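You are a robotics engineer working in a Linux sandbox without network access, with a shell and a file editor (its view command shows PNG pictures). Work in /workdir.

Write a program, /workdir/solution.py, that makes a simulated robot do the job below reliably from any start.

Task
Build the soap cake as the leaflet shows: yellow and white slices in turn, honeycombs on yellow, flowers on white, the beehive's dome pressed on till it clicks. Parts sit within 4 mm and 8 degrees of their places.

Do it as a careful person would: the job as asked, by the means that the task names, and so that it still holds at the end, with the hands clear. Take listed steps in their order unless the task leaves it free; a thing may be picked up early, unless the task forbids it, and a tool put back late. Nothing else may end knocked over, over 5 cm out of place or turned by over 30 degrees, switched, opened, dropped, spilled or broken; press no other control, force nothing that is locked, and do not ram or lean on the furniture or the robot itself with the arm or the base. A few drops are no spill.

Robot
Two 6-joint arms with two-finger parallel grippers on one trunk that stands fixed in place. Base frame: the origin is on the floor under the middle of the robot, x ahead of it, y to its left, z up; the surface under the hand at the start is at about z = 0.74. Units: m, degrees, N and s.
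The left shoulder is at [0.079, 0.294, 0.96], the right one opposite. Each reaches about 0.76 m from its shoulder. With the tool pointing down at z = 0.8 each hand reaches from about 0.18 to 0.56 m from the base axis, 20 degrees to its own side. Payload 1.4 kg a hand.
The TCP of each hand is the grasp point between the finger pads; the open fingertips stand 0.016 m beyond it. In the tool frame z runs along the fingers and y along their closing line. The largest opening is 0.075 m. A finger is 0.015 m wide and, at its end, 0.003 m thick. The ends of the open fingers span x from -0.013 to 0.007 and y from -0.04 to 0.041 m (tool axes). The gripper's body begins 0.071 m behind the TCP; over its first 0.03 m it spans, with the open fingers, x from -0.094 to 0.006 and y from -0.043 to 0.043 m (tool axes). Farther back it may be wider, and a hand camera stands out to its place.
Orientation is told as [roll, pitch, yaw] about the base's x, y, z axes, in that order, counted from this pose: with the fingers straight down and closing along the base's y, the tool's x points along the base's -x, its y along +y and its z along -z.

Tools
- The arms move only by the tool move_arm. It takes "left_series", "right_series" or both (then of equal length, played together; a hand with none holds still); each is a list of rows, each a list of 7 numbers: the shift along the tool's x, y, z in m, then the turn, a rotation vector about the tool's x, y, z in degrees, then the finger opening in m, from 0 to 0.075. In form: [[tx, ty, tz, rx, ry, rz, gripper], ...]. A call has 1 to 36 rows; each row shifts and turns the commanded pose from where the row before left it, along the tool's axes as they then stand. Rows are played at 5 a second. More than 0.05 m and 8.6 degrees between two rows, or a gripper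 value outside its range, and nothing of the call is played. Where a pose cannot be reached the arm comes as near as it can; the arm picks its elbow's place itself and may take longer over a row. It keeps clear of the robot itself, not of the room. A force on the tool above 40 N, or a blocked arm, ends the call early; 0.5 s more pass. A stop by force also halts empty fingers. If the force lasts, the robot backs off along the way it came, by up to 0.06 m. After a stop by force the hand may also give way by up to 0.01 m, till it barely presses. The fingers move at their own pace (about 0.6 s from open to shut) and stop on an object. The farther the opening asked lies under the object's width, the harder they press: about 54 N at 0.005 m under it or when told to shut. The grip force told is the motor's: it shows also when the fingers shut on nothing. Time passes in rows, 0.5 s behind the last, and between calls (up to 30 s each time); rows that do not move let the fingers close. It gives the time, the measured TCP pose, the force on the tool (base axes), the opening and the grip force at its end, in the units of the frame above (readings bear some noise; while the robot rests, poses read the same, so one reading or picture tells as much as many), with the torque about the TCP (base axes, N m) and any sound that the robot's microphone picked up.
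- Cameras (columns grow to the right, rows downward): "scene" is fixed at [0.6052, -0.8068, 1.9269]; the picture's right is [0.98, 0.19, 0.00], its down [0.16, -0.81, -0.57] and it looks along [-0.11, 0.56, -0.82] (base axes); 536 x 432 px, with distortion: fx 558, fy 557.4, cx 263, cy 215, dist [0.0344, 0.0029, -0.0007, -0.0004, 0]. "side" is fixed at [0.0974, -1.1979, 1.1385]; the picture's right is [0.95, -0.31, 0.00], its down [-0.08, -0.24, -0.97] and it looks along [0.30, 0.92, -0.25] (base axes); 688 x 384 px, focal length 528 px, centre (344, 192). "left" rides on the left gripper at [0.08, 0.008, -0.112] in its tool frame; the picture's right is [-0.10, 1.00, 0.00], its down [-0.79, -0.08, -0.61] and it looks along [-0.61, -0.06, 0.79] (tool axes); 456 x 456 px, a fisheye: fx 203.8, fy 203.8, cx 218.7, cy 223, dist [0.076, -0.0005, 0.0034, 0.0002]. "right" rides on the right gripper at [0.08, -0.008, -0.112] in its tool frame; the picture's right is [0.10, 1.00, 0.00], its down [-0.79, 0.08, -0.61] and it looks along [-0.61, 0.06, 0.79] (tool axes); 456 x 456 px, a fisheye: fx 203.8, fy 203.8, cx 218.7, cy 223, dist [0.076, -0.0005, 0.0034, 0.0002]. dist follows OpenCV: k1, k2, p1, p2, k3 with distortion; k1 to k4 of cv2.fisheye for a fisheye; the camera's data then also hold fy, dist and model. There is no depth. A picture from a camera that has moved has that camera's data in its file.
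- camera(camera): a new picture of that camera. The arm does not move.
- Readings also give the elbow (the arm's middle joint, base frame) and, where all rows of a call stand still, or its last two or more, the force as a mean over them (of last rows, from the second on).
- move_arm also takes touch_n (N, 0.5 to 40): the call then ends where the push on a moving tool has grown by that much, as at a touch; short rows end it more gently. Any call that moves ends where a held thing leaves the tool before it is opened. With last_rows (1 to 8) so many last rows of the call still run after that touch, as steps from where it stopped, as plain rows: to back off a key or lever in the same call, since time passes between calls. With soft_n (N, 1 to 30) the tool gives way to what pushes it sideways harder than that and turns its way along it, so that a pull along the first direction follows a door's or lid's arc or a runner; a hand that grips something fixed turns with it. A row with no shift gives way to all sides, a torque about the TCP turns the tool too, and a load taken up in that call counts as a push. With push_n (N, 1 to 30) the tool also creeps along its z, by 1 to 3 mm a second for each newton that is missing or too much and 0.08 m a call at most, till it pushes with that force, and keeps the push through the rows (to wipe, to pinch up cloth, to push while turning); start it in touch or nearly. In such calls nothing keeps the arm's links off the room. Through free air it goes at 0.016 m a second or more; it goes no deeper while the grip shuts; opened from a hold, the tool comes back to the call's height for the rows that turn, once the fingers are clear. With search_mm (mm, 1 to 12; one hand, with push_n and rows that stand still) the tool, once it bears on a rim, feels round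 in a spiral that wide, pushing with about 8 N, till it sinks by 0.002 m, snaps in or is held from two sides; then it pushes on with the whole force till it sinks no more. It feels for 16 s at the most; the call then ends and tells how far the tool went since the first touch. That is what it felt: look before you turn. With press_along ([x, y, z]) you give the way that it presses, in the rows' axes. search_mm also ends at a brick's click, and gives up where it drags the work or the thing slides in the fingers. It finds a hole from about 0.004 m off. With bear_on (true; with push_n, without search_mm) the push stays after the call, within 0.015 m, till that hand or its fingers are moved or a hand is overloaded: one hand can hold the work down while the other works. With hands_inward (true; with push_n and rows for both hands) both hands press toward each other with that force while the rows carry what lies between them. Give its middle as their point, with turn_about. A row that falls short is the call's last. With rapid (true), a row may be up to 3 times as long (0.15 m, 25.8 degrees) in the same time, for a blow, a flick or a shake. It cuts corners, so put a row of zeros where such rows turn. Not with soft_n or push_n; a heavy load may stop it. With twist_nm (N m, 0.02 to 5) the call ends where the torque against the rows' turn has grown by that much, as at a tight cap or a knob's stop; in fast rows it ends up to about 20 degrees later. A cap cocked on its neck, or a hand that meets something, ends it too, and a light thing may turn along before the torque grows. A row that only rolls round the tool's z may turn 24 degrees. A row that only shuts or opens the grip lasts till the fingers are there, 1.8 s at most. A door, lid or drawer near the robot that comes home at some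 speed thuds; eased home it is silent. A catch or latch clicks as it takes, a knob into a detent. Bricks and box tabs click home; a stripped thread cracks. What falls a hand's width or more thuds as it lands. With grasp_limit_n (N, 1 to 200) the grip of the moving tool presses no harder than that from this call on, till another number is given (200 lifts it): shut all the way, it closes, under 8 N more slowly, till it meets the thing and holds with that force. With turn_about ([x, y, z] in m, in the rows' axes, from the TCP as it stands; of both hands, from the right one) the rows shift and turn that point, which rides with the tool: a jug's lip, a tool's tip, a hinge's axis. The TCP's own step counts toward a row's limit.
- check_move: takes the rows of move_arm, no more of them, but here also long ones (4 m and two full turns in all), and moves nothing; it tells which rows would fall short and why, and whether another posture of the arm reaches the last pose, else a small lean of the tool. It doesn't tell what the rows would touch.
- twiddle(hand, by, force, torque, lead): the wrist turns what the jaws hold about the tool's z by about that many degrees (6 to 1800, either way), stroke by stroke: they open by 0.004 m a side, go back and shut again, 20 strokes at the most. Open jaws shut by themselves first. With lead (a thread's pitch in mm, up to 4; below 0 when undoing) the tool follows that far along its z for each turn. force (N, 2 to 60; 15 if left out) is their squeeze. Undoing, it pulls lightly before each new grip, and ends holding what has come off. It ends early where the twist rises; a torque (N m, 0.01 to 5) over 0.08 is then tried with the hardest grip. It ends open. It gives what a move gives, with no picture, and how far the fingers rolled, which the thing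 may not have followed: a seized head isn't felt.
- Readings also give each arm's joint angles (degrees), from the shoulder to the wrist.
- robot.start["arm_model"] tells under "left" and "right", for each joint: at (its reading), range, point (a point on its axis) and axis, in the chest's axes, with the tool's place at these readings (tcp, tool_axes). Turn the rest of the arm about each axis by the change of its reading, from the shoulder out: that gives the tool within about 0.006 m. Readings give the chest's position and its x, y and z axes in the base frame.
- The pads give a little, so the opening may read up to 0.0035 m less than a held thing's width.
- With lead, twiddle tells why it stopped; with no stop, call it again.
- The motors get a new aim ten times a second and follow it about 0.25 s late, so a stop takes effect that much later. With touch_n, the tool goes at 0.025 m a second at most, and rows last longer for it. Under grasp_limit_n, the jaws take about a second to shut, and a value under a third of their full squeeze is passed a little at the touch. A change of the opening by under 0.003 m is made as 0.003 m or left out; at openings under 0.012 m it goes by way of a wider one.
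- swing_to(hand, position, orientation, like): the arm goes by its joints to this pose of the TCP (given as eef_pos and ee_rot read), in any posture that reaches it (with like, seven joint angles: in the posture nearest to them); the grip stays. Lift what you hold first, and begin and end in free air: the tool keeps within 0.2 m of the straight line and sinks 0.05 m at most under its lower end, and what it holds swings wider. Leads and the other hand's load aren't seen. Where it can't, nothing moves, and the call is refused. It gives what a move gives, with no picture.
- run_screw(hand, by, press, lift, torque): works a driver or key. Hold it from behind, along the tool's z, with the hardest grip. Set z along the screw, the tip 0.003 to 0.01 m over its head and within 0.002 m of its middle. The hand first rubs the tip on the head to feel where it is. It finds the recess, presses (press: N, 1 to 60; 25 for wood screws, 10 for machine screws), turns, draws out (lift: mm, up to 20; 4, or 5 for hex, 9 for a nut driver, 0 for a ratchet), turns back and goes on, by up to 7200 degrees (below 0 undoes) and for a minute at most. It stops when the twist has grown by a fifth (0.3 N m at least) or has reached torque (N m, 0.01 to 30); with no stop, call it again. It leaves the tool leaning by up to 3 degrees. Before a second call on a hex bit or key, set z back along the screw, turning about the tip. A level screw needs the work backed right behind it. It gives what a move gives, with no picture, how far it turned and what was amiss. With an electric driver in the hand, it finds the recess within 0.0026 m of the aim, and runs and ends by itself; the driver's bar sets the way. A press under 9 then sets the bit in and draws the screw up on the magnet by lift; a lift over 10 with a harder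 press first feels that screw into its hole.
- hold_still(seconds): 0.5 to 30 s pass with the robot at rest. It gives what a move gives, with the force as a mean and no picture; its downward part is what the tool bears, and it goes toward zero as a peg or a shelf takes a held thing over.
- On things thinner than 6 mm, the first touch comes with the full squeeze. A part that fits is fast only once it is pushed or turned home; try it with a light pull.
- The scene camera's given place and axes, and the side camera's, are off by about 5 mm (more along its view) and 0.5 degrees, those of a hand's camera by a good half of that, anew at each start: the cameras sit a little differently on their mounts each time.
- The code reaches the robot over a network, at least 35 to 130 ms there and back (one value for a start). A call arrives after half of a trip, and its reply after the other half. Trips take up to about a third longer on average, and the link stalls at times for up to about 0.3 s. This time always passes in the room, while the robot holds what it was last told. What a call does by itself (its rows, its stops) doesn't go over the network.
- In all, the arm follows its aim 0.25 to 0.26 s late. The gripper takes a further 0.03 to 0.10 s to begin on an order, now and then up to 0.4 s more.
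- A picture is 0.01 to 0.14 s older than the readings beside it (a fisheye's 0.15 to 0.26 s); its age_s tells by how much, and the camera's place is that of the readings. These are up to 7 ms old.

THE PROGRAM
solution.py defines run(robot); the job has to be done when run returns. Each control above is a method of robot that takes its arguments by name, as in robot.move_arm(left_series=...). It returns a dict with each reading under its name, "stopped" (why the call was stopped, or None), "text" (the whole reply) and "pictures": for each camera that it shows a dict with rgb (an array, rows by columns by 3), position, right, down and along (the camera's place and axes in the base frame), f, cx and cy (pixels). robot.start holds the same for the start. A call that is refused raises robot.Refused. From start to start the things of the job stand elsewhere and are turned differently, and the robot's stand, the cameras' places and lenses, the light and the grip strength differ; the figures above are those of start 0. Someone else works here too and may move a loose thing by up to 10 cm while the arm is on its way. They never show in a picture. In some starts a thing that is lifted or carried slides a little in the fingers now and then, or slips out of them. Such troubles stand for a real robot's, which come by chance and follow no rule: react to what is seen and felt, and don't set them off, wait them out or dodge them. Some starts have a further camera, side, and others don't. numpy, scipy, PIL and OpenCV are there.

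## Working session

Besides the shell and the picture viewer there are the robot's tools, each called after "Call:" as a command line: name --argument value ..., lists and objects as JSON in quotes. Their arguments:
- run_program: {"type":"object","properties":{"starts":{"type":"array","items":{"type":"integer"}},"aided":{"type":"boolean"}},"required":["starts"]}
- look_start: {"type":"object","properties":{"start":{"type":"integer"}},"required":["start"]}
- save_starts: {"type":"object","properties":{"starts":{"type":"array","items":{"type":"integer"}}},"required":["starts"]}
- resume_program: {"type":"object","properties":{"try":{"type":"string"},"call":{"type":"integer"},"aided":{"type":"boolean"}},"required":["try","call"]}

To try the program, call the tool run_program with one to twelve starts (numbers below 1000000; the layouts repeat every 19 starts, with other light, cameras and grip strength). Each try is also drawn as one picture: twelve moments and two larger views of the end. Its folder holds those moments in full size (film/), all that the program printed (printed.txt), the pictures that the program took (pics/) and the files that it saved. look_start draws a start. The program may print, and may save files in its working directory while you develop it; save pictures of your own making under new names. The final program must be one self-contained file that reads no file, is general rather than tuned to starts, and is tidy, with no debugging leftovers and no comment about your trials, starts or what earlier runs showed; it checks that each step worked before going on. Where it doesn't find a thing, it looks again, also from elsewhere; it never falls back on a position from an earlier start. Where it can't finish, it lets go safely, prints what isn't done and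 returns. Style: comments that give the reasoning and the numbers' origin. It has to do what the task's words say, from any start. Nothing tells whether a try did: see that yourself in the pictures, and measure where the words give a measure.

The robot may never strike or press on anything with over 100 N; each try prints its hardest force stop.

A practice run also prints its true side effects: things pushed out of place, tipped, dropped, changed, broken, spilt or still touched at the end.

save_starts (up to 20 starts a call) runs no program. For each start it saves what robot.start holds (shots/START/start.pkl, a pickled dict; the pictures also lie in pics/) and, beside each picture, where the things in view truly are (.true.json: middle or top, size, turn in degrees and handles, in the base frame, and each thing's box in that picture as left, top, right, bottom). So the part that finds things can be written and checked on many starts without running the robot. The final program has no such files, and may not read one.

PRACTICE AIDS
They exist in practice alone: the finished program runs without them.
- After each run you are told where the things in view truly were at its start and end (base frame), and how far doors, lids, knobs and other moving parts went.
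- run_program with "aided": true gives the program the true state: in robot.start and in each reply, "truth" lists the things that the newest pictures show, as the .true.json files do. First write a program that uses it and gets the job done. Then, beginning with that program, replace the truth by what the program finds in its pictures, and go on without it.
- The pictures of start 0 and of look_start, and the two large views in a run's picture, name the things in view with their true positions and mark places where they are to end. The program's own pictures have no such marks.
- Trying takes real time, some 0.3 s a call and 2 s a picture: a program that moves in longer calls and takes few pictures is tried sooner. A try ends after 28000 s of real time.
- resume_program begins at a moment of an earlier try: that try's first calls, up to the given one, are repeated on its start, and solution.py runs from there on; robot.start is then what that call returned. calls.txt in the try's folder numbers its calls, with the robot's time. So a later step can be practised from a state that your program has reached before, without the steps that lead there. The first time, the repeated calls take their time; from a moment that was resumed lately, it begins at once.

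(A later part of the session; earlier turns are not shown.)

```bash
cd /workdir && cat src/50_hand.py && cat src/70_plan.py
```

```text
# ---------------------------------------------------------------------------------------------
# Moving one hand. All poses here are true ones; the linkage turns them into commands.
# ---------------------------------------------------------------------------------------------

class Setback(Exception):
    """A step did not work out."""


class Jam(Setback):
    """The load can't get to its seat as it is held."""


def eased(strides):
    """Shares of a way that is so many full strides long, with two shorter ones at each end."""
    count = int(strides) + 3 if strides > 1 else 1 + int(3 * strides)
    steps = np.minimum(np.minimum(np.arange(count), np.arange(count)[::-1]) + 1, 3)
    return np.cumsum(steps) / steps.sum()


def straight(start, end, pace=30 * MM):
    """Poses along a straight line, at most `pace` and 7 degrees apart."""
    twist = twist_between(start, end)
    strides = max(length(twist[3:]) / pace, length(twist[:3]) / (7 * DEG))
    return [nudged(start, twist * share) for share in eased(strides)]


def within_limits(tool, base, fold, wrist):
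    """The pose, drawn toward the arm's base till the elbow is folded that much, and tilted away
    from it till the fourth joint is that far from its stop, which a high hand comes up against."""
    inward = unit((base - tool)[:3, 3] * [1, 1, 0])
    for _ in range(300):
        angles = backward(inverse(base) @ tool)
        if angles[2] < JOINT_LOW[2] + max(fold, DEG):
            tool = shifted(tool, inward * MM)
        elif angles[3] > JOINT_HIGH[3] - wrist:
            tool = nudged(tool, np.r_[np.cross(UP, inward) * 0.3 * DEG, 0, 0, 0])
        else:
            break
    return tool


class Hand(Linkage):
    """One arm with its gripper, its camera and what it holds."""
    # N m per radian: the joints' lag behind their command against the force read, when pressing.
    STIFFNESS = np.array([300, 330, 250, 20, 14, 8])

    def __init__(self, belief, robot, side):
        super().__init__(belief, robot.start, side)
        self.robot, self.sign = robot, 1 if side == "left" else -1
        self.opening, self.load, self.hold = OPEN, None, None
        self.command, self.lead = None, np.zeros(3)
        self.goal = self.tool                   # where it was last sent
        self.tied = False                       # has its camera seen the plate yet?
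        self.grey = np.zeros(2, np.float32)     # the tint that its camera gives to the table
        self.take_reply(robot.start)

    def take_reply(self, reply):
        rotation = Rotation.from_euler("xyz", reply[self.side + "_ee_rot"], degrees=True)
        self.take_reading(pose(reply[self.side + "_eef_pos"], rotation.as_matrix() @ DOWN))
        self.width, self.reply = reply[self.side + "_width"], reply
        self.push = reply[self.side + "_ft_force"][2]
        self.listen(reply)

    def listen(self, reply):
        """The dome is heard to snap on, and to pop when it comes off again."""
        sounds = str(reply.get("heard"))
        if self.load and self.load.kind is DOME:
            snaps = "snap" in sounds or "click" in sounds
            self.load.clicked = (self.load.clicked or snaps) and "pop" not in sounds

    def restart(self):
        """Rows count from the last command, which isn't told and drifts from the sum of the rows
        by some mm. A swing on the spot sets it."""
        self.command, self.lead = self.told, np.zeros(3)
        rotation = Rotation.from_matrix(self.command[:3, :3] @ DOWN)
        with contextlib.suppress(self.robot.Refused):
            self.take_reply(self.robot.swing_to(
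                hand=self.side, position=self.command[:3, 3].tolist(),
                orientation=rotation.as_euler("xyz", degrees=True).tolist(),
                like=self.reply[self.side + "_joint angles"]))

    def play(self, commands, rest=2, **options):
        """One row for each command. The joints need two more rows to come to rest."""
        rows = []
        for goal in commands:
            last, goal = self.command, within_limits(goal, self.told_base, 7 * DEG, DEG)
            twist = twist_between(last, goal)
            count = int(max(length(twist[3:]) / (49 * MM), length(twist[:3]) / (8.5 * DEG))) + 1
            for part in range(count):
                command = nudged(last, twist * (part + 1) / count)
                step = twist_between(np.eye(4), inverse(self.command) @ command)
                rows.append([*step[3:].tolist(), *(step[:3] / DEG).tolist(), self.opening])
                self.command = command
        rows += [[0, 0, 0, 0, 0, 0, self.opening]] * rest
        for first in range(0, len(rows), 36):
            self.take_reply(self.robot.move_arm(**{self.side + "_series": rows[first:first + 36]},
                                                **options))
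            troubles = [self.reply[key] for key in self.reply
                        if key == "stopped" or "out of reach" in key]
            if any(troubles):
                self.restart()
                raise Setback(f"the {self.side} arm stopped: " + ", ".join(filter(None, troubles)))

    def follow(self, way):
        self.lead = np.zeros(3)
        self.play([self.told_for(tool) for tool in way])

    def miss(self, target):
        """The shift that is missing to a tool pose, at the foot of the load or at the fingers."""
        point = PINCH if self.load is None else self.load.local[:3, 3]
        return carry(target, point) - carry(self.tool, point)

    def approach(self, target, learn, pace=15 * MM):
        """Friction keeps the joints some mm behind their command, and by much the same as long as
        the hand keeps going down. So the command leads; a share of each miss is added to that."""
        self.play(straight(self.command, shifted(self.told_for(target), self.lead), pace))
        miss = self.miss(target)
        if length(miss) > 35 * MM:      # more than twice what friction and weight make
            self.restart()
            raise Setback(f"the {self.side} hand is far from where it was sent")
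        self.lead = np.clip(self.lead + np.clip(miss, -6 * MM, 6 * MM) * learn, -14 * MM, 14 * MM)
        return miss

    def sink(self, target):
        """Friction leaves the hand high now and then, so it is asked deeper until it is down or
        meets something: in free air the upward force reads 3 N at most. Tells if it is down."""
        miss = self.approach(target, 0.3, 8 * MM)
        for _ in range(5):
            if miss[2] > -2 * MM or self.push > 7:
                break
            self.lead[2] += 0.4 * max(miss[2], -6 * MM)
            miss = self.approach(target, 0, 8 * MM)
        return miss[2] > -3.5 * MM

    def push_down(self, force):
        """Each joint is asked beyond its reading by its share of a force straight down at the load.
        A command that only lay deeper would bend the soft wrist and push sideways, too."""
        tool, points, axes = forward(self.angles)
        torques = -force * joint_twists(points, axes, carry(tool, self.load.local[:3, 3]))[5]
        command = self.told_base @ forward(self.angles + torques / self.STIFFNESS)[0]
        self.play(straight(self.command, command, 4 * MM), rest=3)

    def rise(self, height):
        goal = self.within_reach(raised(self.tool, height))
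        self.play(straight(self.command, self.told_for(goal)))

    def set_fingers(self, opening, **options):
        self.opening = opening
        self.play([], rest=4, **options)

    def grips(self):
        return self.width > 1.5 * MM

    def swing(self, start, end):
        """Poses from start to end by the joints, which is always in reach, on an even slope."""
        first, last = (backward(inverse(self.base) @ tool) for tool in (start, end))
        twists = [twist_between(*(forward(first + (last - first) * (share + ahead))[0]
                                  for ahead in (0, 0.1))) for share in (0, 0.45, 0.9)]
        strides = 10 * max(max(length(twist[3:]) / (42 * MM), length(twist[:3]) / (7.5 * DEG))
                           for twist in twists)
        way = []
        for share in eased(strides):
            tool = self.base @ forward(first + (last - first) * share)[0]
            level = raised(tool, start[2, 3] + (end - start)[2, 3] * share - tool[2, 3])
            way.append(self.within_reach(level))
        return way

    def within_reach(self, tool):
        return within_limits(tool, self.base, 16 * DEG + self.figures[2], 4 * DEG - self.figures[3])

    def azimuth(self, point):
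        return np.arctan2(*(point - self.base[:3, 3])[1::-1])

    def drawn_in(self, azimuth):
        """A pose high over the near part of the table."""
        return self.base @ pose([*polar(0.27, azimuth), 0.02], tool_axes(azimuth, 0))

    def parked(self):
        return self.drawn_in(self.sign * 20 * DEG)

    def photograph(self):
        reply = self.robot.camera(camera=self.side)
        picture = reply["pictures"][self.side]
        self.listen(reply)
        self.take_reading(self.told_camera(picture) @ inverse(self.told_mount))
        return View(picture, self)


# ---------------------------------------------------------------------------------------------
# Planning: which hand takes a part how, where it is put down in between, and on which way
# ---------------------------------------------------------------------------------------------

class Seat:
    """A place for a part: a pose on another seat's part, or with no base on the table. On the way
    down the part passes gates: at each height (mm) it must be within that play (mm) of its line."""

    def __init__(self, kind, base, local, gates=((0, 5),)):
        self.kind, self.base, self.local, self.part = kind, base, local, None
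        self.gates, self.tipped = np.array(gates) * MM, np.eye(4)

    @property
    def frame(self):
        return self.local if self.base is None else self.base.part.frame @ self.local

    def spins(self):
        """Turns about its axis after which the part sits just as well."""
        step = 30 * DEG if self.base is None else self.kind.period or 15 * DEG
        return [flat_pose((0, 0, 0), yaw) @ self.tipped for yaw in np.arange(0, 6.28, step)]

    def misfit(self, thing):
        """How far off a thing is, as a share of the 4 mm and 8 degrees that the task allows."""
        off = inverse(self.frame) @ thing.frame
        yaw = wrapped(yaw_of(off), self.kind.period) if self.kind.period else 0.0
        return max(length(off[:3, 3]) / (4 * MM), np.hypot(yaw, lean_of(off)) / (8 * DEG))

    def take(self, thing):
        """A seated part stands flat on its base; on a peg it has 0.4 mm of play, between the
        plate's ribs 1 mm. Later a touch can still shove a bare slice, or turn a part on its peg."""
        base, self.part, thing.seated = self.base.part, thing, True
        rates = thing.rates() - lever(thing.position - base.position) @ base.rates()
        spin = yaw_of(inverse(self.frame) @ thing.frame)
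        gaps = twist_between(thing.frame, self.frame @ flat_pose((0, 0, 0), spin))
        on_peg = self.kind not in (YELLOW, WHITE)
        play = (0.4 if on_peg else 1.5) * MM
        thing.play, base.play = spread([0, 0, 4], 0) if on_peg else Thing.SHOVE / 9, spread(0, 0)
        thing.belief.insist(rates, gaps, [0.5 * DEG, 0.5 * DEG, 9, play, play, 0.3 * MM])


def free_spots(scene, kind, count=8):
    """Bare places on the table that both hands reach with ease."""
    grid = np.mgrid[0.24:0.5:0.02, -0.3:0.3:0.02, TABLE:1].reshape(3, -1).T
    reach = np.max([length((grid - hand.base[:3, 3])[:, :2]) for hand in scene.hands], 0)
    solids, spots = Blocks.joined(scene.solids(None)), []
    for spot in grid[np.argsort(reach - 0.5 * grid[:, 0])]:
        if (len(spots) < count and all(length(spot - other) > 0.039 for other in spots)
                and length(scene.mats - spot).min(initial=1) > kind.outer + 15 * MM
                and solids.clearance(spot[None] + 0.012 * UP, 0.1) > kind.outer + 22 * MM):
            spots.append(spot)
    return [Seat(kind, None, flat_pose(spot)) for spot in spots]


def clears_stand(hand, body, tool):
    """The robot keeps clear of itself by its readings, so these must be clear, too."""
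    return (STAND.clearance(tool[None, :3, 3], 0.3) > 0.29
            or min(STAND.gap_to(body, tool), STAND.gap_to(body, hand.told_for(tool))) > 4 * MM)


def spare(width, at_pick):
    """Opening that leaves room for errors: 6 mm a side to take a part, 4 mm to leave it."""
    return min(max(width + (12 if at_pick else 8) * MM, 18 * MM), OPEN)


class Plan:
    """The cheapest way of a thing to one of the seats, in up to three carries. A carry needs one
    hold that works at both its ends. Collisions are slow to test, so only the best way is tested,
    till one is found that stands. Gives its cost, and hand, hold and end of its first carry."""
    CARRY = 4.0     # cost of a carry; 35 degrees of tilt cost 1, as does a joint 16 from its stop

    def __init__(self, scene, thing, seats, to_come=()):
        self.obstacles, self.thing = Blocks.joined([scene.obstacles(thing), *to_come]), thing
        self.mishaps, self.gate = scene.mishaps, seats[0].gates[0, 0] if seats else 0.0
        self.ends = [(seat, spin) for seat in seats + free_spots(scene, thing.kind)
                     for spin in seat.spins()]
        self.frames = np.array([thing.frame] + [seat.frame @ spin for seat, spin in self.ends])
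        self.final = np.array([False] + [seat in seats for seat, _ in self.ends])
        self.options = list(itertools.product(scene.hands, HOLDS[thing.kind]))
        # One row for each place, the thing's own first; one column for each hand and hold.
        self.costs = np.hstack([self.posture_costs(hand, HOLDS[thing.kind])
                                for hand in scene.hands])
        if thing.holder:
            self.options.append((thing.holder, thing.holder.hold))
            self.costs = np.hstack([self.costs,
                                    self.posture_costs(thing.holder, [thing.holder.hold])])
            self.costs[0, :-1], self.costs[0, -1] = np.inf, 0
        tested = {(0, len(self.options) - 1)} if thing.holder else set()
        while True:
            self.cost, way = self.cheapest()
            untested = [step for step in way if step not in tested]
            if not untested:
                break
            tested.add(untested[0])
            self.costs[untested[0]] += self.crowding(*untested[0])
        if way:
            self.hand, self.hold = self.options[way[0][1]]
            self.seat, self.spin = self.ends[way[1][0] - 1]

    def posture_costs(self, hand, holds):
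        tools = self.frames[:, None] @ np.array([hold.tool for hold in holds])
        slack = hand.slack(tools) / DEG
        tilt = (np.pi - lean_of(tools)) / DEG
        # A tilted hand's camera sees flatly, and so judges badly how far out a peg is.
        # Within 10 degrees of a stop there is no room left to lead the hand against friction.
        costs = ((tilt / 35) ** 2 + self.final[:, None] * (tilt / 26) ** 4
                 + np.maximum(28 - slack, 0) / 12 + np.maximum(10 - slack, 0) / 3
                 + [hold.cost for hold in holds])
        # After a failure, the next try is made another way if there is one nearly as good.
        for failed in (tool for other, tool in self.mishaps if other is hand):
            turned = length(length(tools[..., :3, :3] - failed[:3, :3])) / np.sqrt(2)
            apart = length(tools[..., :2, 3] - failed[:2, 3])
            costs += 2.5 * np.exp(-(turned / (25 * DEG)) ** 2 - (apart / (25 * MM)) ** 2)
        over_gate = pose(UP * (self.gate + 9 * MM)) @ tools[self.final]
        slack[self.final] = np.minimum(slack[self.final], hand.slack(over_gate) / DEG)
        return np.where(slack > 1, costs, np.inf)

    def cheapest(self):
        """The cost, and (place, option) for both ends of each carry."""
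        to_go = np.where(self.final, 0, np.inf)
        for _ in range(3):
            onward = self.costs[1:] + to_go[1:, None]
            totals = self.costs + onward.min(0) + self.CARRY
            to_go = np.where(self.final, 0, totals.min(1))
        way, place = [], 0
        while to_go[0] < np.inf and not self.final[place]:
            option = totals[place].argmin()
            way.append((place, option))
            place = onward[:, option].argmin() + 1
            way.append((place, option))
        return to_go[0], way

    def crowding(self, place, option):
        """No hold that touches anything; a cost for one that comes within 8 mm of a neighbour, or
        from which the camera doesn't see the part on the way down."""
        (hand, hold), frame, kind = self.options[option], self.frames[place], self.thing.kind
        body = gripper(round(spare(hold.width, not self.final[place]) / MM))
        tool = frame @ hold.tool
        way_down = (raised(tool, height) for height in np.arange(0, 0.13, 0.03))
        gap, higher = (self.obstacles.gap_to(body, raised(tool, up * MM)) / MM for up in (0, 5))
        if gap < 1.5 or not all(clears_stand(hand, body, above) for above in way_down):
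            return np.inf
        cost = 3 * max(2.6 - gap, 0) + max(8 - higher, 0) ** 2 / 8
        rim = carry(frame, np.c_[kind.rim, np.full(len(kind.rim), kind.top / 2)])
        for height in [] if self.final[place] else [4 * MM, 30 * MM]:
            eye = raised(tool @ hand.mount, kind.shape.height - hold.floor + height)[:3, 3]
            cost += 6 * self.obstacles.hide(eye, rim, 2 * MM).any(1).mean() ** 2
        return cost


def route(scene, hand, goal):
    """Poses that take a hand straight up, across at the lowest free height, and straight down."""
    obstacles, start = scene.obstacles(hand.load), hand.tool
    body = gripper(round(max(hand.width, hand.opening) / MM))

    def clear(tool, room):
        load = hand.load
        return (obstacles.gap_to(body, tool) > room and clears_stand(hand, body, tool)
                and (not load or obstacles.gap_to(load.kind.shape, tool @ load.local) > room))

    def free(way, room):
        return all(clear(tool, room) for one, other in zip(way, way[1:])
                   for tool in straight(one, other, 40 * MM))

    inner = [hand.drawn_in(hand.azimuth(tool[:3, 3])) for tool in (start, goal)]
    for room, stops in itertools.product((14 * MM, 5 * MM), ([], inner[:1], inner[1:], inner)):
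        for height in np.arange(min(start[2, 3], goal[2, 3]), 1.0, 15 * MM):
            tops = [hand.within_reach(raised(tool, max(height - tool[2, 3], 0)))
                    for tool in (start, *stops, goal)]
            across = [tool for ends in zip(tops, tops[1:]) for tool in hand.swing(*ends)]
            if free(tops[:1] + across, room):
                return straight(start, tops[0]) + across + straight(tops[-1], goal)
    raise Setback("there is no free way")
```

```bash
cd /workdir && cat src/60_scene.py && cat src/25_holds.py src/24_gripper.py && cat dev/core.py && cat dev/ed.py && cat mk.sh
```

```text
# ---------------------------------------------------------------------------------------------
# Following things in pictures
# ---------------------------------------------------------------------------------------------

def box(*ranges):
    return np.array(list(itertools.product(*ranges)), float)


# The robot's stand overhangs the table's near edge (measured in pictures).
STAND = Blocks.around([box((-0.2, 0.164), (-0.46, 0.46), (0.795, 0.865))]
                      + [box((0, 0.13), (y - 0.06, y + 0.06), (0.86, 1.0)) for y in (-0.3, 0.3)])


class Scene:
    """All things that are known, and what each picture does to them."""
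    GOOD = 0.55     # right fits score 0.65 to 0.95, fits to the wrong edges mostly under 0.45

    def __init__(self, robot):
        self.belief, self.things, self.mats = Belief(), [], np.zeros((0, 3))
        self.hands = [Hand(self.belief, robot, side) for side in ("left", "right")]
        self.swells = {kind: Swell(self.belief, kind) for kind in [PLATE] + PARTS}
        self.plate, self.leaflet, self.middle = None, None, 0.0
        self.losses = []        # places from which something has gone
        self.mishaps = []       # hands, and poses in which they have failed

    def of_kind(self, kind):
        return [thing for thing in self.things if thing.kind is kind]

    def lacking(self):
        return [kind for kind in PARTS
                if sum(thing.trust > 0 for thing in self.of_kind(kind)) < kind.count]

    def cake(self):
        return [thing for thing in self.things if thing.seated]

    def solids(self, but):
        return [STAND] + [thing.kind.shape.blocks.placed(thing.frame)
                          for thing in self.things if thing is not but]

    def screens(self, hand, but=None):
        """All that can hide something from this hand's camera."""
        return Blocks.joined(self.solids(but) + [
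            gripper(round(other.width / MM), other is not hand).blocks.placed(other.tool)
            for other in self.hands])

    def obstacles(self, but=None):
        """The things, the table, and the walls behind it and to its left (measured in pictures)."""
        return Blocks.joined(self.solids(but) + [Blocks.around([
            box((0, 1), (-1, 1), (0.6, TABLE - MM)), box((0.91, 1), (-1, 1), (0.6, 1.5)),
            box((0, 1), (self.middle + 0.64, 1), (0.6, 1.5))])])

    def accept(self, fit, rates):
        """Blur and shading shift an edge by a part of a pixel, and alike in every picture. That
        bounds what one fit can tell, most of all about distance, which it takes from size."""
        sight = fit.frame[:3, 3] - fit.view.eye
        pixel, span = length(sight) / fit.view.focal[0], np.ptp(fit.outline.pixels, axis=0).max()
        bias = block_diag(np.eye(3) * (0.4 / span) ** 2,
                          np.eye(3) * (0.15 * pixel) ** 2
                          + np.outer(sight, sight) * (0.3 / span) ** 2)
        damping = np.linalg.inv(np.eye(6) + fit.information @ bias)
        self.belief.fuse(rates, damping @ fit.information, damping @ fit.pull)

    def match_fingers(self, view):
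        """The fingers show where the camera sits on the hand."""
        hand = view.hand
        rates = hand.tool_rates(hand.tool[:3, 3]) - hand.camera_rates(hand.tool[:3, 3])
        fit = Fit(view, finger_outline(round(hand.width / MM, 1)), hand.tool,
                  self.belief.doubt(rates))
        if fit.score > 0.65:
            self.accept(fit, rates)

    def fit(self, view, thing, more=0.0):
        """Fits a thing where it is expected, with some more doubt if asked; changes nothing."""
        swell, toward = self.swells[thing.kind], view.eye - thing.position
        rates = (thing.rates() - view.hand.camera_rates(thing.position)
                 + self.belief.rates(swell, np.r_[0, 0, 0, toward][:, None]))
        fit = Fit(view, thing.kind.shape, shifted(thing.frame, toward * swell.share),
                  self.belief.doubt(rates) + more, self.screens(view.hand, thing),
                  thing.kind.period)
        fit.rates = rates
        return fit

    def loosen_cake(self, noise):
        """The plate may have been moved, with all that sits on it."""
        ways = sum(self.belief.rates(thing, lever(thing.position - self.plate.position).T)
                   for thing in self.cake())
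        self.belief.covariance += ways.T @ noise @ ways

    def unsettle(self, thing, hand):
        """A thing is seen out of place. The other things in view will tell what has moved."""
        if thing.holder:
            return thing.loosen(Thing.SLIDE)
        hand.loosen()
        if thing.seated:
            self.loosen_cake(spread([0, 0, 0.7], [1.5, 1.5, 0]))
        thing.loosen(thing.play if thing.seated else Thing.SHOVE)

    def follow(self, view, thing):
        """Corrects the belief by a thing's outline; if that isn't there, looks a little around.
        Tells how much trust it loses by not being there."""
        fit = self.fit(view, thing)
        if fit.share < 0.3:
            return 0
        # The hive's parts can't leave their pegs, and once stacked they hardly stand out.
        stacked = thing.seated and not thing.kind.period
        if not stacked and (thing.holder or fit.score < 0.72 or fit.oddness > 20):
            wide = self.fit(view, thing, Thing.SLIDE if thing.holder else Thing.SHOVE)
            margin = -0.02 if fit.oddness > 20 else 0.12 if thing.seated else 0.07
            if wide.share > 0.4 and wide.score > max(fit.score + margin, 0.65):
                self.unsettle(thing, view.hand)
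                fit = wide
        clear = fit.share > 0.6 and not thing.holder
        paint = 0.0 if thing is self.plate else fit.paint(thing.kind)
        if clear and not thing.seated and paint < 0.3 * max(map(fit.paint, PARTS)) - 0.03:
            return 2
        if fit.score > self.GOOD and fit.oddness < 30:
            self.accept(fit, fit.rates)
            thing.trust, thing.seen = min(thing.trust + 1, 4), view
            return 0
        if thing.holder:
            self.regain(view, thing, fit)
        gone = fit.score < 0.35 and paint < 0.15
        if thing.seated:        # from aside the cake's parts hide and shade each other
            return 2 * (clear and gone and not stacked and unit(view.eye - thing.position)[2] > 0.7)
        return clear * (5 if gone else 1)

    def regain(self, view, thing, missed):
        """A knock swings a held thing about the line between the pads, maybe far. A pose that hides
        most of its edges scores well too easily, so the length of the outline counts as well."""
        def merit(fit):
            return fit.score * np.sqrt(fit.size)

        before, choices = thing.local, []
        for angle in np.arange(-40, 41, 8) * DEG:
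            thing.local = pose(PINCH, turn([0, angle, 0])) @ pose(-PINCH) @ before
            choices.append((self.fit(view, thing, Thing.SLIDE), thing.local))
        fit, thing.local = max(choices, key=lambda choice: merit(choice[0]))
        if fit.share > 0.5 and fit.score > self.GOOD and merit(fit) > 1.15 * merit(missed):
            thing.loosen(Thing.SLIDE)
            self.accept(fit, fit.rates)
            thing.seen = view
        else:
            thing.local = before

    def ground(self, view, thing):
        """Takes in that a loose thing stands on the table or on a mat, unless it leans on a mat's
        edge. The round dome's lean can't be seen well, so there the colours round it decide."""
        around = view.project(thing.position + np.c_[circle(16), np.zeros(16)]
                              * (thing.kind.outer + 4 * MM))
        tints = view.look_up(view.tints, around)[view.shows(around)]
        green, grey = (tints[:, 0] < -0.15).any(), (length(tints) < 0.1).any()
        height = thing.position[2] - TABLE
        if green == grey:
            gap, most_gap, most_lean = MAT * (height > MAT / 2) - height, 1.5, 3.5
        else:
            gap, most_gap, most_lean = MAT * green - height, 5, 15 if thing.kind is DOME else 5
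        lean, known = lean_of(thing.frame) / DEG, [0, 1, 5]     # of a twist: both leans, and height
        if lean < most_lean and abs(gap) < most_gap * MM:
            thing.loosen(spread([lean, lean, 0], 0))
            level = flat_pose(thing.position + UP * gap, yaw_of(thing.frame))
            self.belief.insist(thing.rates()[known], twist_between(thing.frame, level)[known],
                               [0.3 * DEG, 0.3 * DEG, 0.2 * MM])

    def study(self, view):
        """Follows the known things in a picture, and looks for those that are lacking."""
        if view.hand.load is None:
            self.match_fingers(view)
        if not view.hand.tied:
            self.discover_plate(view)
        if not view.hand.tied:
            return
        near = [thing for thing in self.things
                if length(thing.position - view.eye) < 0.42 and thing is not self.leaflet]
        near.sort(key=lambda thing: (thing is not self.plate, -thing.trust,
                                     length(thing.position - view.eye)))
        doubts = [self.follow(view, thing) for thing in near]
        # What was missed may be found now that the other things have told where the camera is.
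        doubts = [doubt and self.follow(view, thing) for thing, doubt in zip(near, doubts)]
        cake_seen = any(thing.seen is view for thing in self.cake())
        for thing, doubt in zip(near, doubts):
            if thing.seated and not cake_seen:      # then it is the plate that has gone
                self.plate.trust = -1 if doubt else self.plate.trust
            elif thing is not self.plate:
                self.distrust(thing, doubt)
        if cake_seen:
            self.plate.trust = max(self.plate.trust, 1)
        if self.plate.trust < 0:
            self.discover_plate(view)
        if self.leaflet is None:
            self.discover_leaflet(view)
        if self.leaflet and self.lacking():
            self.admit(view, self.candidates(view, self.lacking(), TABLE + MAT / 2))
            self.note_mats(view)

    def distrust(self, thing, doubt):
        thing.trust -= doubt
        if thing.trust < 0 and not thing.holder and thing in self.things:
            self.things.remove(thing)
            self.losses += [thing.position] * (thing.seen is not None)

    def note_mats(self, view):
        """Green places under the camera. A part is not put down across a mat's edge."""
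        grid = np.mgrid[-0.2:0.2:0.01, -0.2:0.2:0.01, 0:1].reshape(3, -1).T
        grid += [*view.eye[:2].round(2), TABLE + MAT]
        pixels = view.project(grid)
        green = view.shows(pixels) & (view.look_up(view.tints, pixels)[:, 0] < -0.15)
        self.mats = np.unique(np.vstack([self.mats, grid[green]]).round(3), axis=0)

    def candidates(self, view, kinds, floor):
        """A kind, a pose on this floor and its doubt for each top face that a picture shows."""
        screens, maps = self.screens(view.hand, self.plate if PLATE in kinds else None), {}
        for kind in kinds:
            level = floor + round(kind.top / (20 * MM)) * 20 * MM - 3 * MM
            if view.eye[2] - level < 60 * MM:
                continue
            if level not in maps:
                maps[level] = TopMap(view, level, self.middle, screens)
            for top, yaw in maps[level].likely_places(kind, 2 if kind is PLATE else 6):
                sight = (top - view.eye) / (top - view.eye)[2]
                foot = top + sight * (floor + kind.top - level) - UP * kind.top
                # Its height under the camera is in doubt, and with it its place along the sight.
                height = min(self.belief.doubt(view.hand.camera_rates(foot))[5, 5], (8 * MM) ** 2)
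                doubt = spread([4, 4, {0: 0.1, 360: 8}.get(round(kind.period / DEG), 60)],
                               np.array([1, 1, 0]) * (6 if kind in (PLATE, HIVE) else 2.5))
                doubt[3:, 3:] += np.outer(sight, sight) * (height + (3 * MM) ** 2)
                yield kind, flat_pose(foot, yaw), doubt

    def admit(self, view, candidates, share=0.7):
        """Makes things of the candidates that fit, the best first, where no other thing is."""
        screens, found = self.screens(view.hand), []
        for kind, frame, doubt in candidates:
            fit = Fit(view, kind.shape, frame, doubt, screens, kind.period)
            if fit.share < share or fit.paint(kind) < 0.4:
                continue
            # Across a mat's edge a part leans by up to 21 degrees, which takes a second fit.
            leaning = Fit(view, kind.shape, fit.frame, spread(8, 2), screens, kind.period)
            fit = leaning if leaning.score > max(fit.score + 0.1, 0.7) else fit
            if fit.score > self.GOOD + 0.05:
                found.append((fit.score * fit.paint(kind) ** 0.3, fit, kind))
        for _, fit, kind in sorted(found, key=lambda entry: -entry[0]):
            gaps = [(thing.kind, fit.frame[:3, 3] - thing.position) for thing in self.things]
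            if all(length(gap[:2]) > 0.8 * (other.inner + kind.inner)
                   or gap[2] > max(other.top - 9 * MM, 8 * MM) for other, gap in gaps):
                thing = Thing(self.belief, kind, fit.start, spread([7, 7, 60], [50, 50, 3]))
                self.accept(fit, thing.rates() - view.hand.camera_rates(thing.position))
                self.things.append(thing)

    def discover_plate(self, view):
        """Till an arm has seen the plate it may be 5 cm from where it is read, so several heights
        are tried. Once it has, a plate that shows elsewhere has been moved."""
        hand, screens = view.hand, self.screens(view.hand, self.plate)
        fits = [Fit(view, PLATE.shape, frame, doubt, screens, PLATE.period)
                for rise in ([0] if hand.tied else range(-36, 37, 12))
                for _, frame, doubt in self.candidates(view, [PLATE], TABLE + rise * MM)]
        fits = [Fit(view, PLATE.shape, fit.frame, spread(3, 4), screens, PLATE.period)
                for fit in sorted(fits, key=lambda fit: -fit.score)[:4]]
        fits = [fit for fit in fits if fit.score > self.GOOD and fit.share > 0.4]
        if not fits:
            return
        seen = max(fits, key=lambda fit: fit.score * fit.share ** 0.3).frame
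        if self.plate is None:
            self.plate = Thing(self.belief, PLATE, flat_pose([*seen[:2, 3], TABLE]),
                               spread([0.02, 0.02, 30], [100, 100, 0.1]))
            self.plate.seated, self.plate.play, self.middle = True, spread(0, 0), seen[1, 3]
            self.things.append(self.plate)
        elif hand.tied:
            self.loosen_cake(spread([0, 0, 15], [60, 60, 0]))
        # Its eight ribs look the same after each eighth of a turn.
        spin = yaw_of(self.plate.frame) - yaw_of(seen)
        seen = inverse(view.frame) @ seen @ flat_pose((0, 0, 0), spin - wrapped(spin, PLATE.period))
        for _ in range(2):
            self.belief.insist(self.plate.rates() - hand.camera_rates(self.plate.position),
< truncated lines 273-280 >
... about it."""
        foot, screens = self.plate.position, self.screens(view.hand)
        starts = [flat_pose(foot + [x, y, 0]) for x in np.arange(0.16, 0.31, 0.035)
                  for y in np.arange(-0.07, 0.08, 0.035)]
        outline = Outline(view, LEAFLET.shape, starts[len(starts) // 2], screens)
        if (outline.points[:, 2] < 0.01).sum() < 110 or length(foot - view.eye) > 0.4:
            return      # less than two thirds of its lower edge are in clear view
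        fit = max((Fit(view, LEAFLET.shape, start, spread([0.3, 1, 2], [10, 10, 2]), screens)
                   for start in starts), key=lambda fit: fit.score * fit.size ** 0.7)
        if fit.score > 0.5:
            self.leaflet = Thing(self.belief, LEAFLET, fit.start, spread(20, 100))
            fit.information, fit.pull = np.eye(6) * 1e6, fit.twist * 1e6
            self.accept(fit, self.leaflet.rates() - view.hand.camera_rates(self.leaflet.position))
            self.things.append(self.leaflet)
            self.middle = np.clip(foot[1], *self.leaflet.position[1] + np.array([-0.03, 0.03]))


# ---------------------------------------------------------------------------------------------
# Ways to hold the parts
# ---------------------------------------------------------------------------------------------

PINCH = np.array([0.5, 0, 10]) * MM     # where the axis of a held part crosses the pads


class Hold:
    """One way to hold a part: the tool's pose in the part's frame. The fingers close on a `width`
    about `middle` and reach down to `floor` (all mm). `cost` ranks it among the others."""

    def __init__(self, heading, tilt, width, floor, middle, cost):
        axes = tool_axes(heading * DEG, tilt * DEG)
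        tip = np.array([[x, 0, FINGER[0][0] + 0.5] for x in (FINGER[0][1], FINGER_FRONT)]) * MM
        height = floor * MM - ((tip - PINCH) @ axes[2]).min()
        self.tool = pose([*middle * MM, height] - axes @ PINCH, axes)
        self.width, self.floor, self.cost = width * MM, floor * MM, cost
        self.camera_height = carry(self.tool, [(x * MM, 0, z * MM) for x, z in CAMERA])[:, 2].min()


def holds(headings, width, floor, middle=0.0, cost=0.0, shyness=0.0):
    """Holds at all tilts at which the hand's camera would clear a mat. Parts lie up to 0.71 m from
    an arm's base; that takes a tilt of 54 degrees, a higher hold and at worst one that is short.
    Under a tilt of 8 degrees the camera looks steeply down; each such degree costs `shyness`."""
    ways = [(tilt, 0, 0) for tilt in (*range(-32, 49, 8), 52, 56, 60)]
    ways += [(54, 2.5, 0), (54, 2.5, 4)]
    choices = [Hold(heading, tilt, width, floor + rise, [middle, 0] - polar(short, heading * DEG),
                    cost + rise + 1.5 * short + shyness * max(8 - tilt, 0))
               for heading in headings for tilt, rise, short in ways if short < width / 4]
    return [hold for hold in choices if hold.camera_height > MAT + MM]


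# Honeycombs are best held by their flats, flowers by two pairs of petals, and slices by their two
# ends or, as that works from every side, by the peg. The fingertips stay 3 mm over what is below.
# Seen along its axis, the tall hive hides its own foot, which is what has to go between the slices.
ANY_HEADING = range(0, 360, 15)
SLICE_HOLDS = (holds((90, 270), 55, 24, middle=-3.5) + holds((90, 270), 55, 31, -3.5, cost=0.3)
               + holds(ANY_HEADING, 6.1, 43, cost=1.0))
HOLDS = {YELLOW: SLICE_HOLDS, WHITE: SLICE_HOLDS,
         HIVE: (holds(ANY_HEADING, 54, 44, shyness=0.12)
                + holds(ANY_HEADING, 5.8, 68, cost=0.5, shyness=0.12)),
         BIG_RING: holds(ANY_HEADING, 48, 3), SMALL_RING: holds(ANY_HEADING, 38, 3),
         DOME: holds(ANY_HEADING, 27, 4),
         COMB: (holds(range(0, 360, 60), 29.6, 3) + holds(range(30, 360, 60), 34, 3, cost=4.5)
                + holds(range(15, 360, 30), 33, 3, cost=6)),
         FLOWER: (holds(np.arange(22.5, 360, 45), 30.5, 3) + holds(range(0, 360, 45), 32, 3, cost=2)
                  + holds(np.arange(11.25, 360, 22.5), 32, 3, cost=5))}


# ---------------------------------------------------------------------------------------------
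# The gripper, in tool axes and mm: the task's figures, refined with pictures of both hands
# ---------------------------------------------------------------------------------------------

# Each cross-section of a finger is (z, x of its back edge, thickness).
FINGER = [(15.0, -4.4, 2.6), (5.0, -14.4, 4.2), (-12.0, -25.9, 7.0), (-40.0, -45.3, 18.7),
          (-52.0, -70.0, 24.0), (-60.0, -97.0, 26.0), (-71.0, -97.0, 26.0)]
FINGER_FRONT = 6.2
CAMERA = [(90.0, -104.0), (103.0, -121.0), (83.0, -136.5), (70.0, -119.5)]      # x and z


@functools.lru_cache(maxsize=None)
def finger_outline(opening):
    """The edges of both fingers that the own camera sees against what lies behind."""
    shape, near = Shape(), FINGER[:4]
    for side in (1, -1):
        corners = ([(back, 0, z) for z, back, _ in near[::-1]] + [(FINGER_FRONT, 0, near[0][0])]
                   + [(FINGER_FRONT, thick, z) for z, _, thick in near])
        corners = [(x, side * (opening / 2 + y), z) for x, y, z in corners]
        for start, end in zip(corners, corners[1:]):
            shape.line(start, end)
    return shape.done()


class Solid:
    """Blocks between pairs of like cross-sections, with points all along their edges."""

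    def __init__(self, pairs):
        pairs = [np.array(pair, float) * MM for pair in pairs]
        self.blocks = Blocks.around([np.vstack(pair) for pair in pairs])
        ends = [(np.vstack([one, other, one]),
                 np.vstack([np.roll(one, 1, 0), np.roll(other, 1, 0), other]))
                for one, other in pairs]
        self.skin = np.vstack([np.linspace(start, end, int(length(end - start) / (7 * MM)) + 2)
                               for starts, stops in ends for start, end in zip(starts, stops)])


def oblong(x_range, y_range, z):
    return [(x_range[i], y_range[j], z) for i, j in ((0, 0), (1, 0), (1, 1), (0, 1))]


@functools.lru_cache(maxsize=None)
def gripper(opening, with_camera=True):
    pairs = []
    for side in (1, -1):
        sections = [oblong((back, FINGER_FRONT), side * (opening / 2 + np.array([0, thick])), z)
                    for z, back, thick in FINGER]
        pairs += zip(sections, sections[1:])
    pairs.append([oblong((-95, 8), (-57, 57), z) for z in (-71, -100)])                 # rails
    pairs.append([oblong((-74, -14), (-30, 30), z) for z in (-100, -270)])              # wrist
    if with_camera:
        pairs.append([[(x, y, z) for x, z in CAMERA] for y in (-22, 22)])
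        pairs.append([oblong((-14, 80), (-14, 14), z) for z in (-114, -126)])           # its stalk
    return Solid(pairs)


import glob,pickle,json,sys,time
for f in sorted(glob.glob('/workdir/src/*.py')): exec(compile(open(f).read(),f,'exec'))
from PIL import Image
G=dict(sx0=-30.9,sx1=23.9)
SHAPES=dict(plate=PLATE.shape,slice=SLICE,comb=COMB.shape,flower=FLOWER.shape,big=BIG_RING.shape,small=SMALL_RING.shape,hive=HIVE.shape,dome=DOME.shape,leaflet=LEAFLET.shape)
np.set_printoptions(precision=2,suppress=True,linewidth=170)
def show(im,path='/workdir/v/a.png'): Image.fromarray(np.clip(im,0,255).astype(np.uint8)).save(path)
def mont(ims,n):
    h=max(i.shape[0] for i in ims);w=max(i.shape[1] for i in ims);M=np.zeros((h*((len(ims)+n-1)//n),w*n,3),np.uint8)
    for k,i in enumerate(ims): M[k//n*h:k//n*h+i.shape[0],k%n*w:k%n*w+i.shape[1]]=i
    return M
def camframe(p):
    u,_,v=np.linalg.svd(np.array([p['right'],p['down'],p['along']],float).T);return pose(p['position'],u@v)
def overlay(view,outlines,centre=None,half=45,k=4,text=''):
    if centre is None: x0,y0,w,h=0,0,456,300
    else: x0,y0,w,h=int(centre[0])-half,int(centre[1])-half,2*half,2*half
    im=cv2.warpAffine(view.rgb,np.array([[k,0,-k*x0],[0,k,-k*y0]],float),(int(w*k),int(h*k)),flags=cv2.INTER_CUBIC)
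    for j,o in enumerate(outlines):
        for u in (o.pixels if hasattr(o,'pixels') else o): 
            q=tuple(np.round((u-[x0,y0])*k).astype(int));col=[(255,0,0),(0,255,255),(0,0,255),(0,255,0),(255,0,255)][j%5]
            cv2.rectangle(im,q,(q[0]+(k>2),q[1]+(k>2)),col,-1)
    cv2.putText(im,text,(2,12),0,.42,(255,255,255));return im
def truth0(n):
    T={}
    for f in sorted(glob.glob(f'/workdir/shots/{n}/pics/*.true.json')):
        for t in json.load(open(f))['things']: T[(t['name'],tuple(t['centre']))]=t
    return list(T.values())
def start0(n): return pickle.load(open(f'/workdir/shots/{n}/start.pkl','rb'))
def load(run): return pickle.load(open(glob.glob(f'/workdir/runs/{run}*/log.pkl')[0],'rb'))
def pics(log): return [(kw['camera'],r['pictures'][kw['camera']]) for n,kw,r in log if n=='camera']
class Fixed:
    def __init__(s,c): s.camera=c;s.grey=np.zeros(2,np.float32)
class Dummy:
    class Refused(Exception): pass
    def __init__(s,start): s.start=start
NAMES={'cake plate':'plate','soap honeycomb':'comb','soap flower':'flower','goat milk soap slice':'white','turmeric soap slice':'yellow'}
def tframe(t):
    k=NAMES[t['name']];y=t['yaw']*DEG;c=np.array(t['centre']);h=t['size'][2]/2
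    return flat_pose(c-UP*h+(np.r_[polar(-(G['sx0']+G['sx1'])/2*MM,y),0] if k in('white','yellow') else 0),y)
def replay(log,scene):
    H={h.side:h for h in scene.hands}
    for n,kw,r in log[1:]:
        if n=='camera':
            h=H[kw['camera']];p=r['pictures'][h.side];h.take_reading(h.told_camera(p)@inverse(h.told_mount));yield View(p,h)
        elif 'left_eef_pos' in r:
            for h in H.values(): h.take_reply(r)
SURVEYS=sorted(d.split('/')[-1] for d in glob.glob('/workdir/runs/0[01][09]_*'))
KN={'cake plate':PLATE,'soap honeycomb':COMB,'soap flower':FLOWER,'goat milk soap slice':WHITE,'turmeric soap slice':YELLOW}
KINDS=[PLATE]+PARTS
def rdir(run): return sorted(glob.glob(f'/workdir/runs/{run}*'))[0]
def views(run): return pickle.load(open(rdir(run)+'/views.pkl','rb'))
@functools.lru_cache(None)
def picfiles(run):
    F=sorted((f for f in glob.glob(rdir(run)+'/pics/*.png') if '/000_' not in f),key=lambda f:int(f.split('/')[-1].split('_')[0]))
    return dict(zip([int(l.split()[0]) for l in open(rdir(run)+'/calls.txt') if 'camera' in l],F))
def rgb(run,n): return np.array(Image.open(picfiles(run)[n]).convert('RGB'))
def told(r,side): return pose(r[side+'_eef_pos'],Rotation.from_euler('xyz',r[side+'_ee_rot'],degrees=True).as_matrix()@DOWN)
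def moves(log):
    "n, side, command angles, read angles, kw, reply"
    S=log[0][2];cmd={};chest=pose(S["chest position"],squared(S["chest axes"]))
    B={s:inverse(chest@pose([*S['arm_model'][s]['point'][0][:2],0])) for s in('left','right')}
    for n,(name,kw,r) in enumerate(log):
        if name=='swing_to': s=kw['hand'];cmd[s]=pose(kw['position'],Rotation.from_euler('xyz',kw['orientation'],degrees=True).as_matrix()@DOWN)
        elif name=='move_arm':
            s='left' if 'left_series' in kw else 'right'
            for row in kw[s+'_series']: cmd[s]=cmd[s]@pose(row[:3],turn(np.array(row[3:6])*DEG))
        else: continue
        yield n,s,backward(B[s]@cmd[s])/DEG,backward(B[s]@told(r,s))/DEG,kw,r
class V0: pass
def shot(run,n,half=None,k=3,marks=True,V=None,centre=(222,205)):
    V=V or views(run);v=V0();v.rgb=rgb(run,n);F=[f for f in V[n]['fits'] if f[5] or f[1]>.5] if n in V and marks else []
    im=overlay(v,[np.vstack([f[0] for f in F if f[4]==t]+[np.zeros((0,2))]) for t in(False,True)],None if half is None else centre,half,k,'%s %d'%(run,n))
    o=np.zeros(2) if half is None else np.array(centre)-half;seen={}
    for f in F:
        p=(f[0].mean(0)-o)*k;c=tuple((p/25).astype(int));seen[c]=seen.get(c,0)+1
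        cv2.putText(im,f[6][0][:2]+'%d/%d'%(f[1]*100,f[3])+('' if f[5] else 'n'),(int(p[0])+10,int(p[1])+11*seen[c]),0,.4,(0,0,255) if f[4] else (200,0,0))
    return im
KBY={k.name:k for k in KINDS+[LEAFLET]}
class FH:
    def __init__(s,c): s.camera=c;s.grey=np.zeros(2,np.float32)
@functools.lru_cache(None)
def cload(run): return load(run)
@functools.lru_cache(None)
def cviews(run): return views(run)
def vw(run,n):
    V=cviews(run)[n];p=dict(cload(run)[n][2]['pictures'][V['side']]);p['rgb']=rgb(run,n);v=View(p,FH(V['cam']));v.info=V;v.n=n;v.run=run
    v.width=[r for _,_,r in cload(run)[:n+1] if V['side']+'_width' in r][-1][V['side']+'_width'];return v
def screens_of(v,but=None):
    return Blocks.joined([KBY[t[0]].shape.blocks.placed(t[1]) for t in v.info['things'] if t is not but]+[gripper(round(v.width/MM),False).blocks.placed(v.info['tool'])])
def believed(run,n,half=80,k=3,centre=(222,205),kinds=None):
    v=vw(run,n);O=[]
    for t in v.info['things']:
        if t[0]=='leaflet' or kinds and t[0] not in kinds or length(t[1][:3,3]-v.eye)>.35: continue
        try: O.append(Outline(v,KBY[t[0]].shape,t[1],screens_of(v,t)).pixels)
        except Exception: pass
    return overlay(v,[np.vstack(O)[::1]],centre,half,k,'%s %d'%(run,n))
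def restore(run,n):
    "Builder with the things as believed after picture n"
    b=Builder(Dummy(cload(run)[0][2]));V=cviews(run)[n]
    for t in V['things']:
        th=Thing(b.scene.belief,KBY[t[0]],t[1].copy(),spread(1,1));th.play=spread(1,1);th.trust=t[2];b.scene.things.append(th)
    b.plate.part=b.scene.plate=b.scene.of_kind(PLATE)[0];b.scene.plate.seated=True;b.scene.leaflet=b.scene.of_kind(LEAFLET)[0];b.scene.middle=b.scene.plate.position[1]
    for s in b.seats:
        if s.base.part:
            c=[t for t in b.scene.of_kind(s.kind) if s.misfit(t)<1];s.part=c[0] if c else None
            if c: c[0].seated=True
    return b
class Stop(BaseException): pass
class Replay:
    class Refused(Exception): pass
    def __init__(s,run,upto=None): s.run=run;s.log=cload(run);s.start=s.log[0][2];s.n=0;s.upto=upto or len(s.log)-1
    def __getattr__(s,name):
        def f(**kw):
            if s.n>=s.upto or s.log[s.n+1][0]!=name: raise Stop(s.n,name)
            s.n+=1;r=dict(s.log[s.n][2])
            if name=='camera': r['pictures']={k:{**p,'rgb':rgb(s.run,s.n)} for k,p in r['pictures'].items()}
            return r
        return f
def rerun(run,upto=None):
    b=Builder(Replay(run,upto))
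    try: b.build()
    except Stop as e: print('stopped at',e.args)
    return b
def ed(name,*pairs):
    import glob
    f=glob.glob('/workdir/src/%s*'%name)[0] if name[0].isdigit() else '/workdir/dev/'+name
    s=open(f).read()
    for a,b in zip(pairs[::2],pairs[1::2]):
        if isinstance(a,tuple):
            i=s.index(a[0]);j=s.index(a[1],i+1) if a[1] else len(s);assert s.count(a[0])==1,a;s=s[:i]+b+s[j:]
        else:
            assert s.count(a)==1,(s.count(a),a);s=s.replace(a,b)
    open(f,'w').write(s)
#!/bin/bash
# mk.sh [dev files...] : builds solution.py
cd /workdir; cat src/*.py > solution.py
if [ $# -gt 0 ]; then sed -i 's/^def run(robot):/def job(robot):/' solution.py; for f in "$@"; do cat dev/$f >> solution.py; done; cat dev/rec.py >> solution.py; fi
python -c "import ast;ast.parse(open('solution.py').read())" && wc -l solution.py
```

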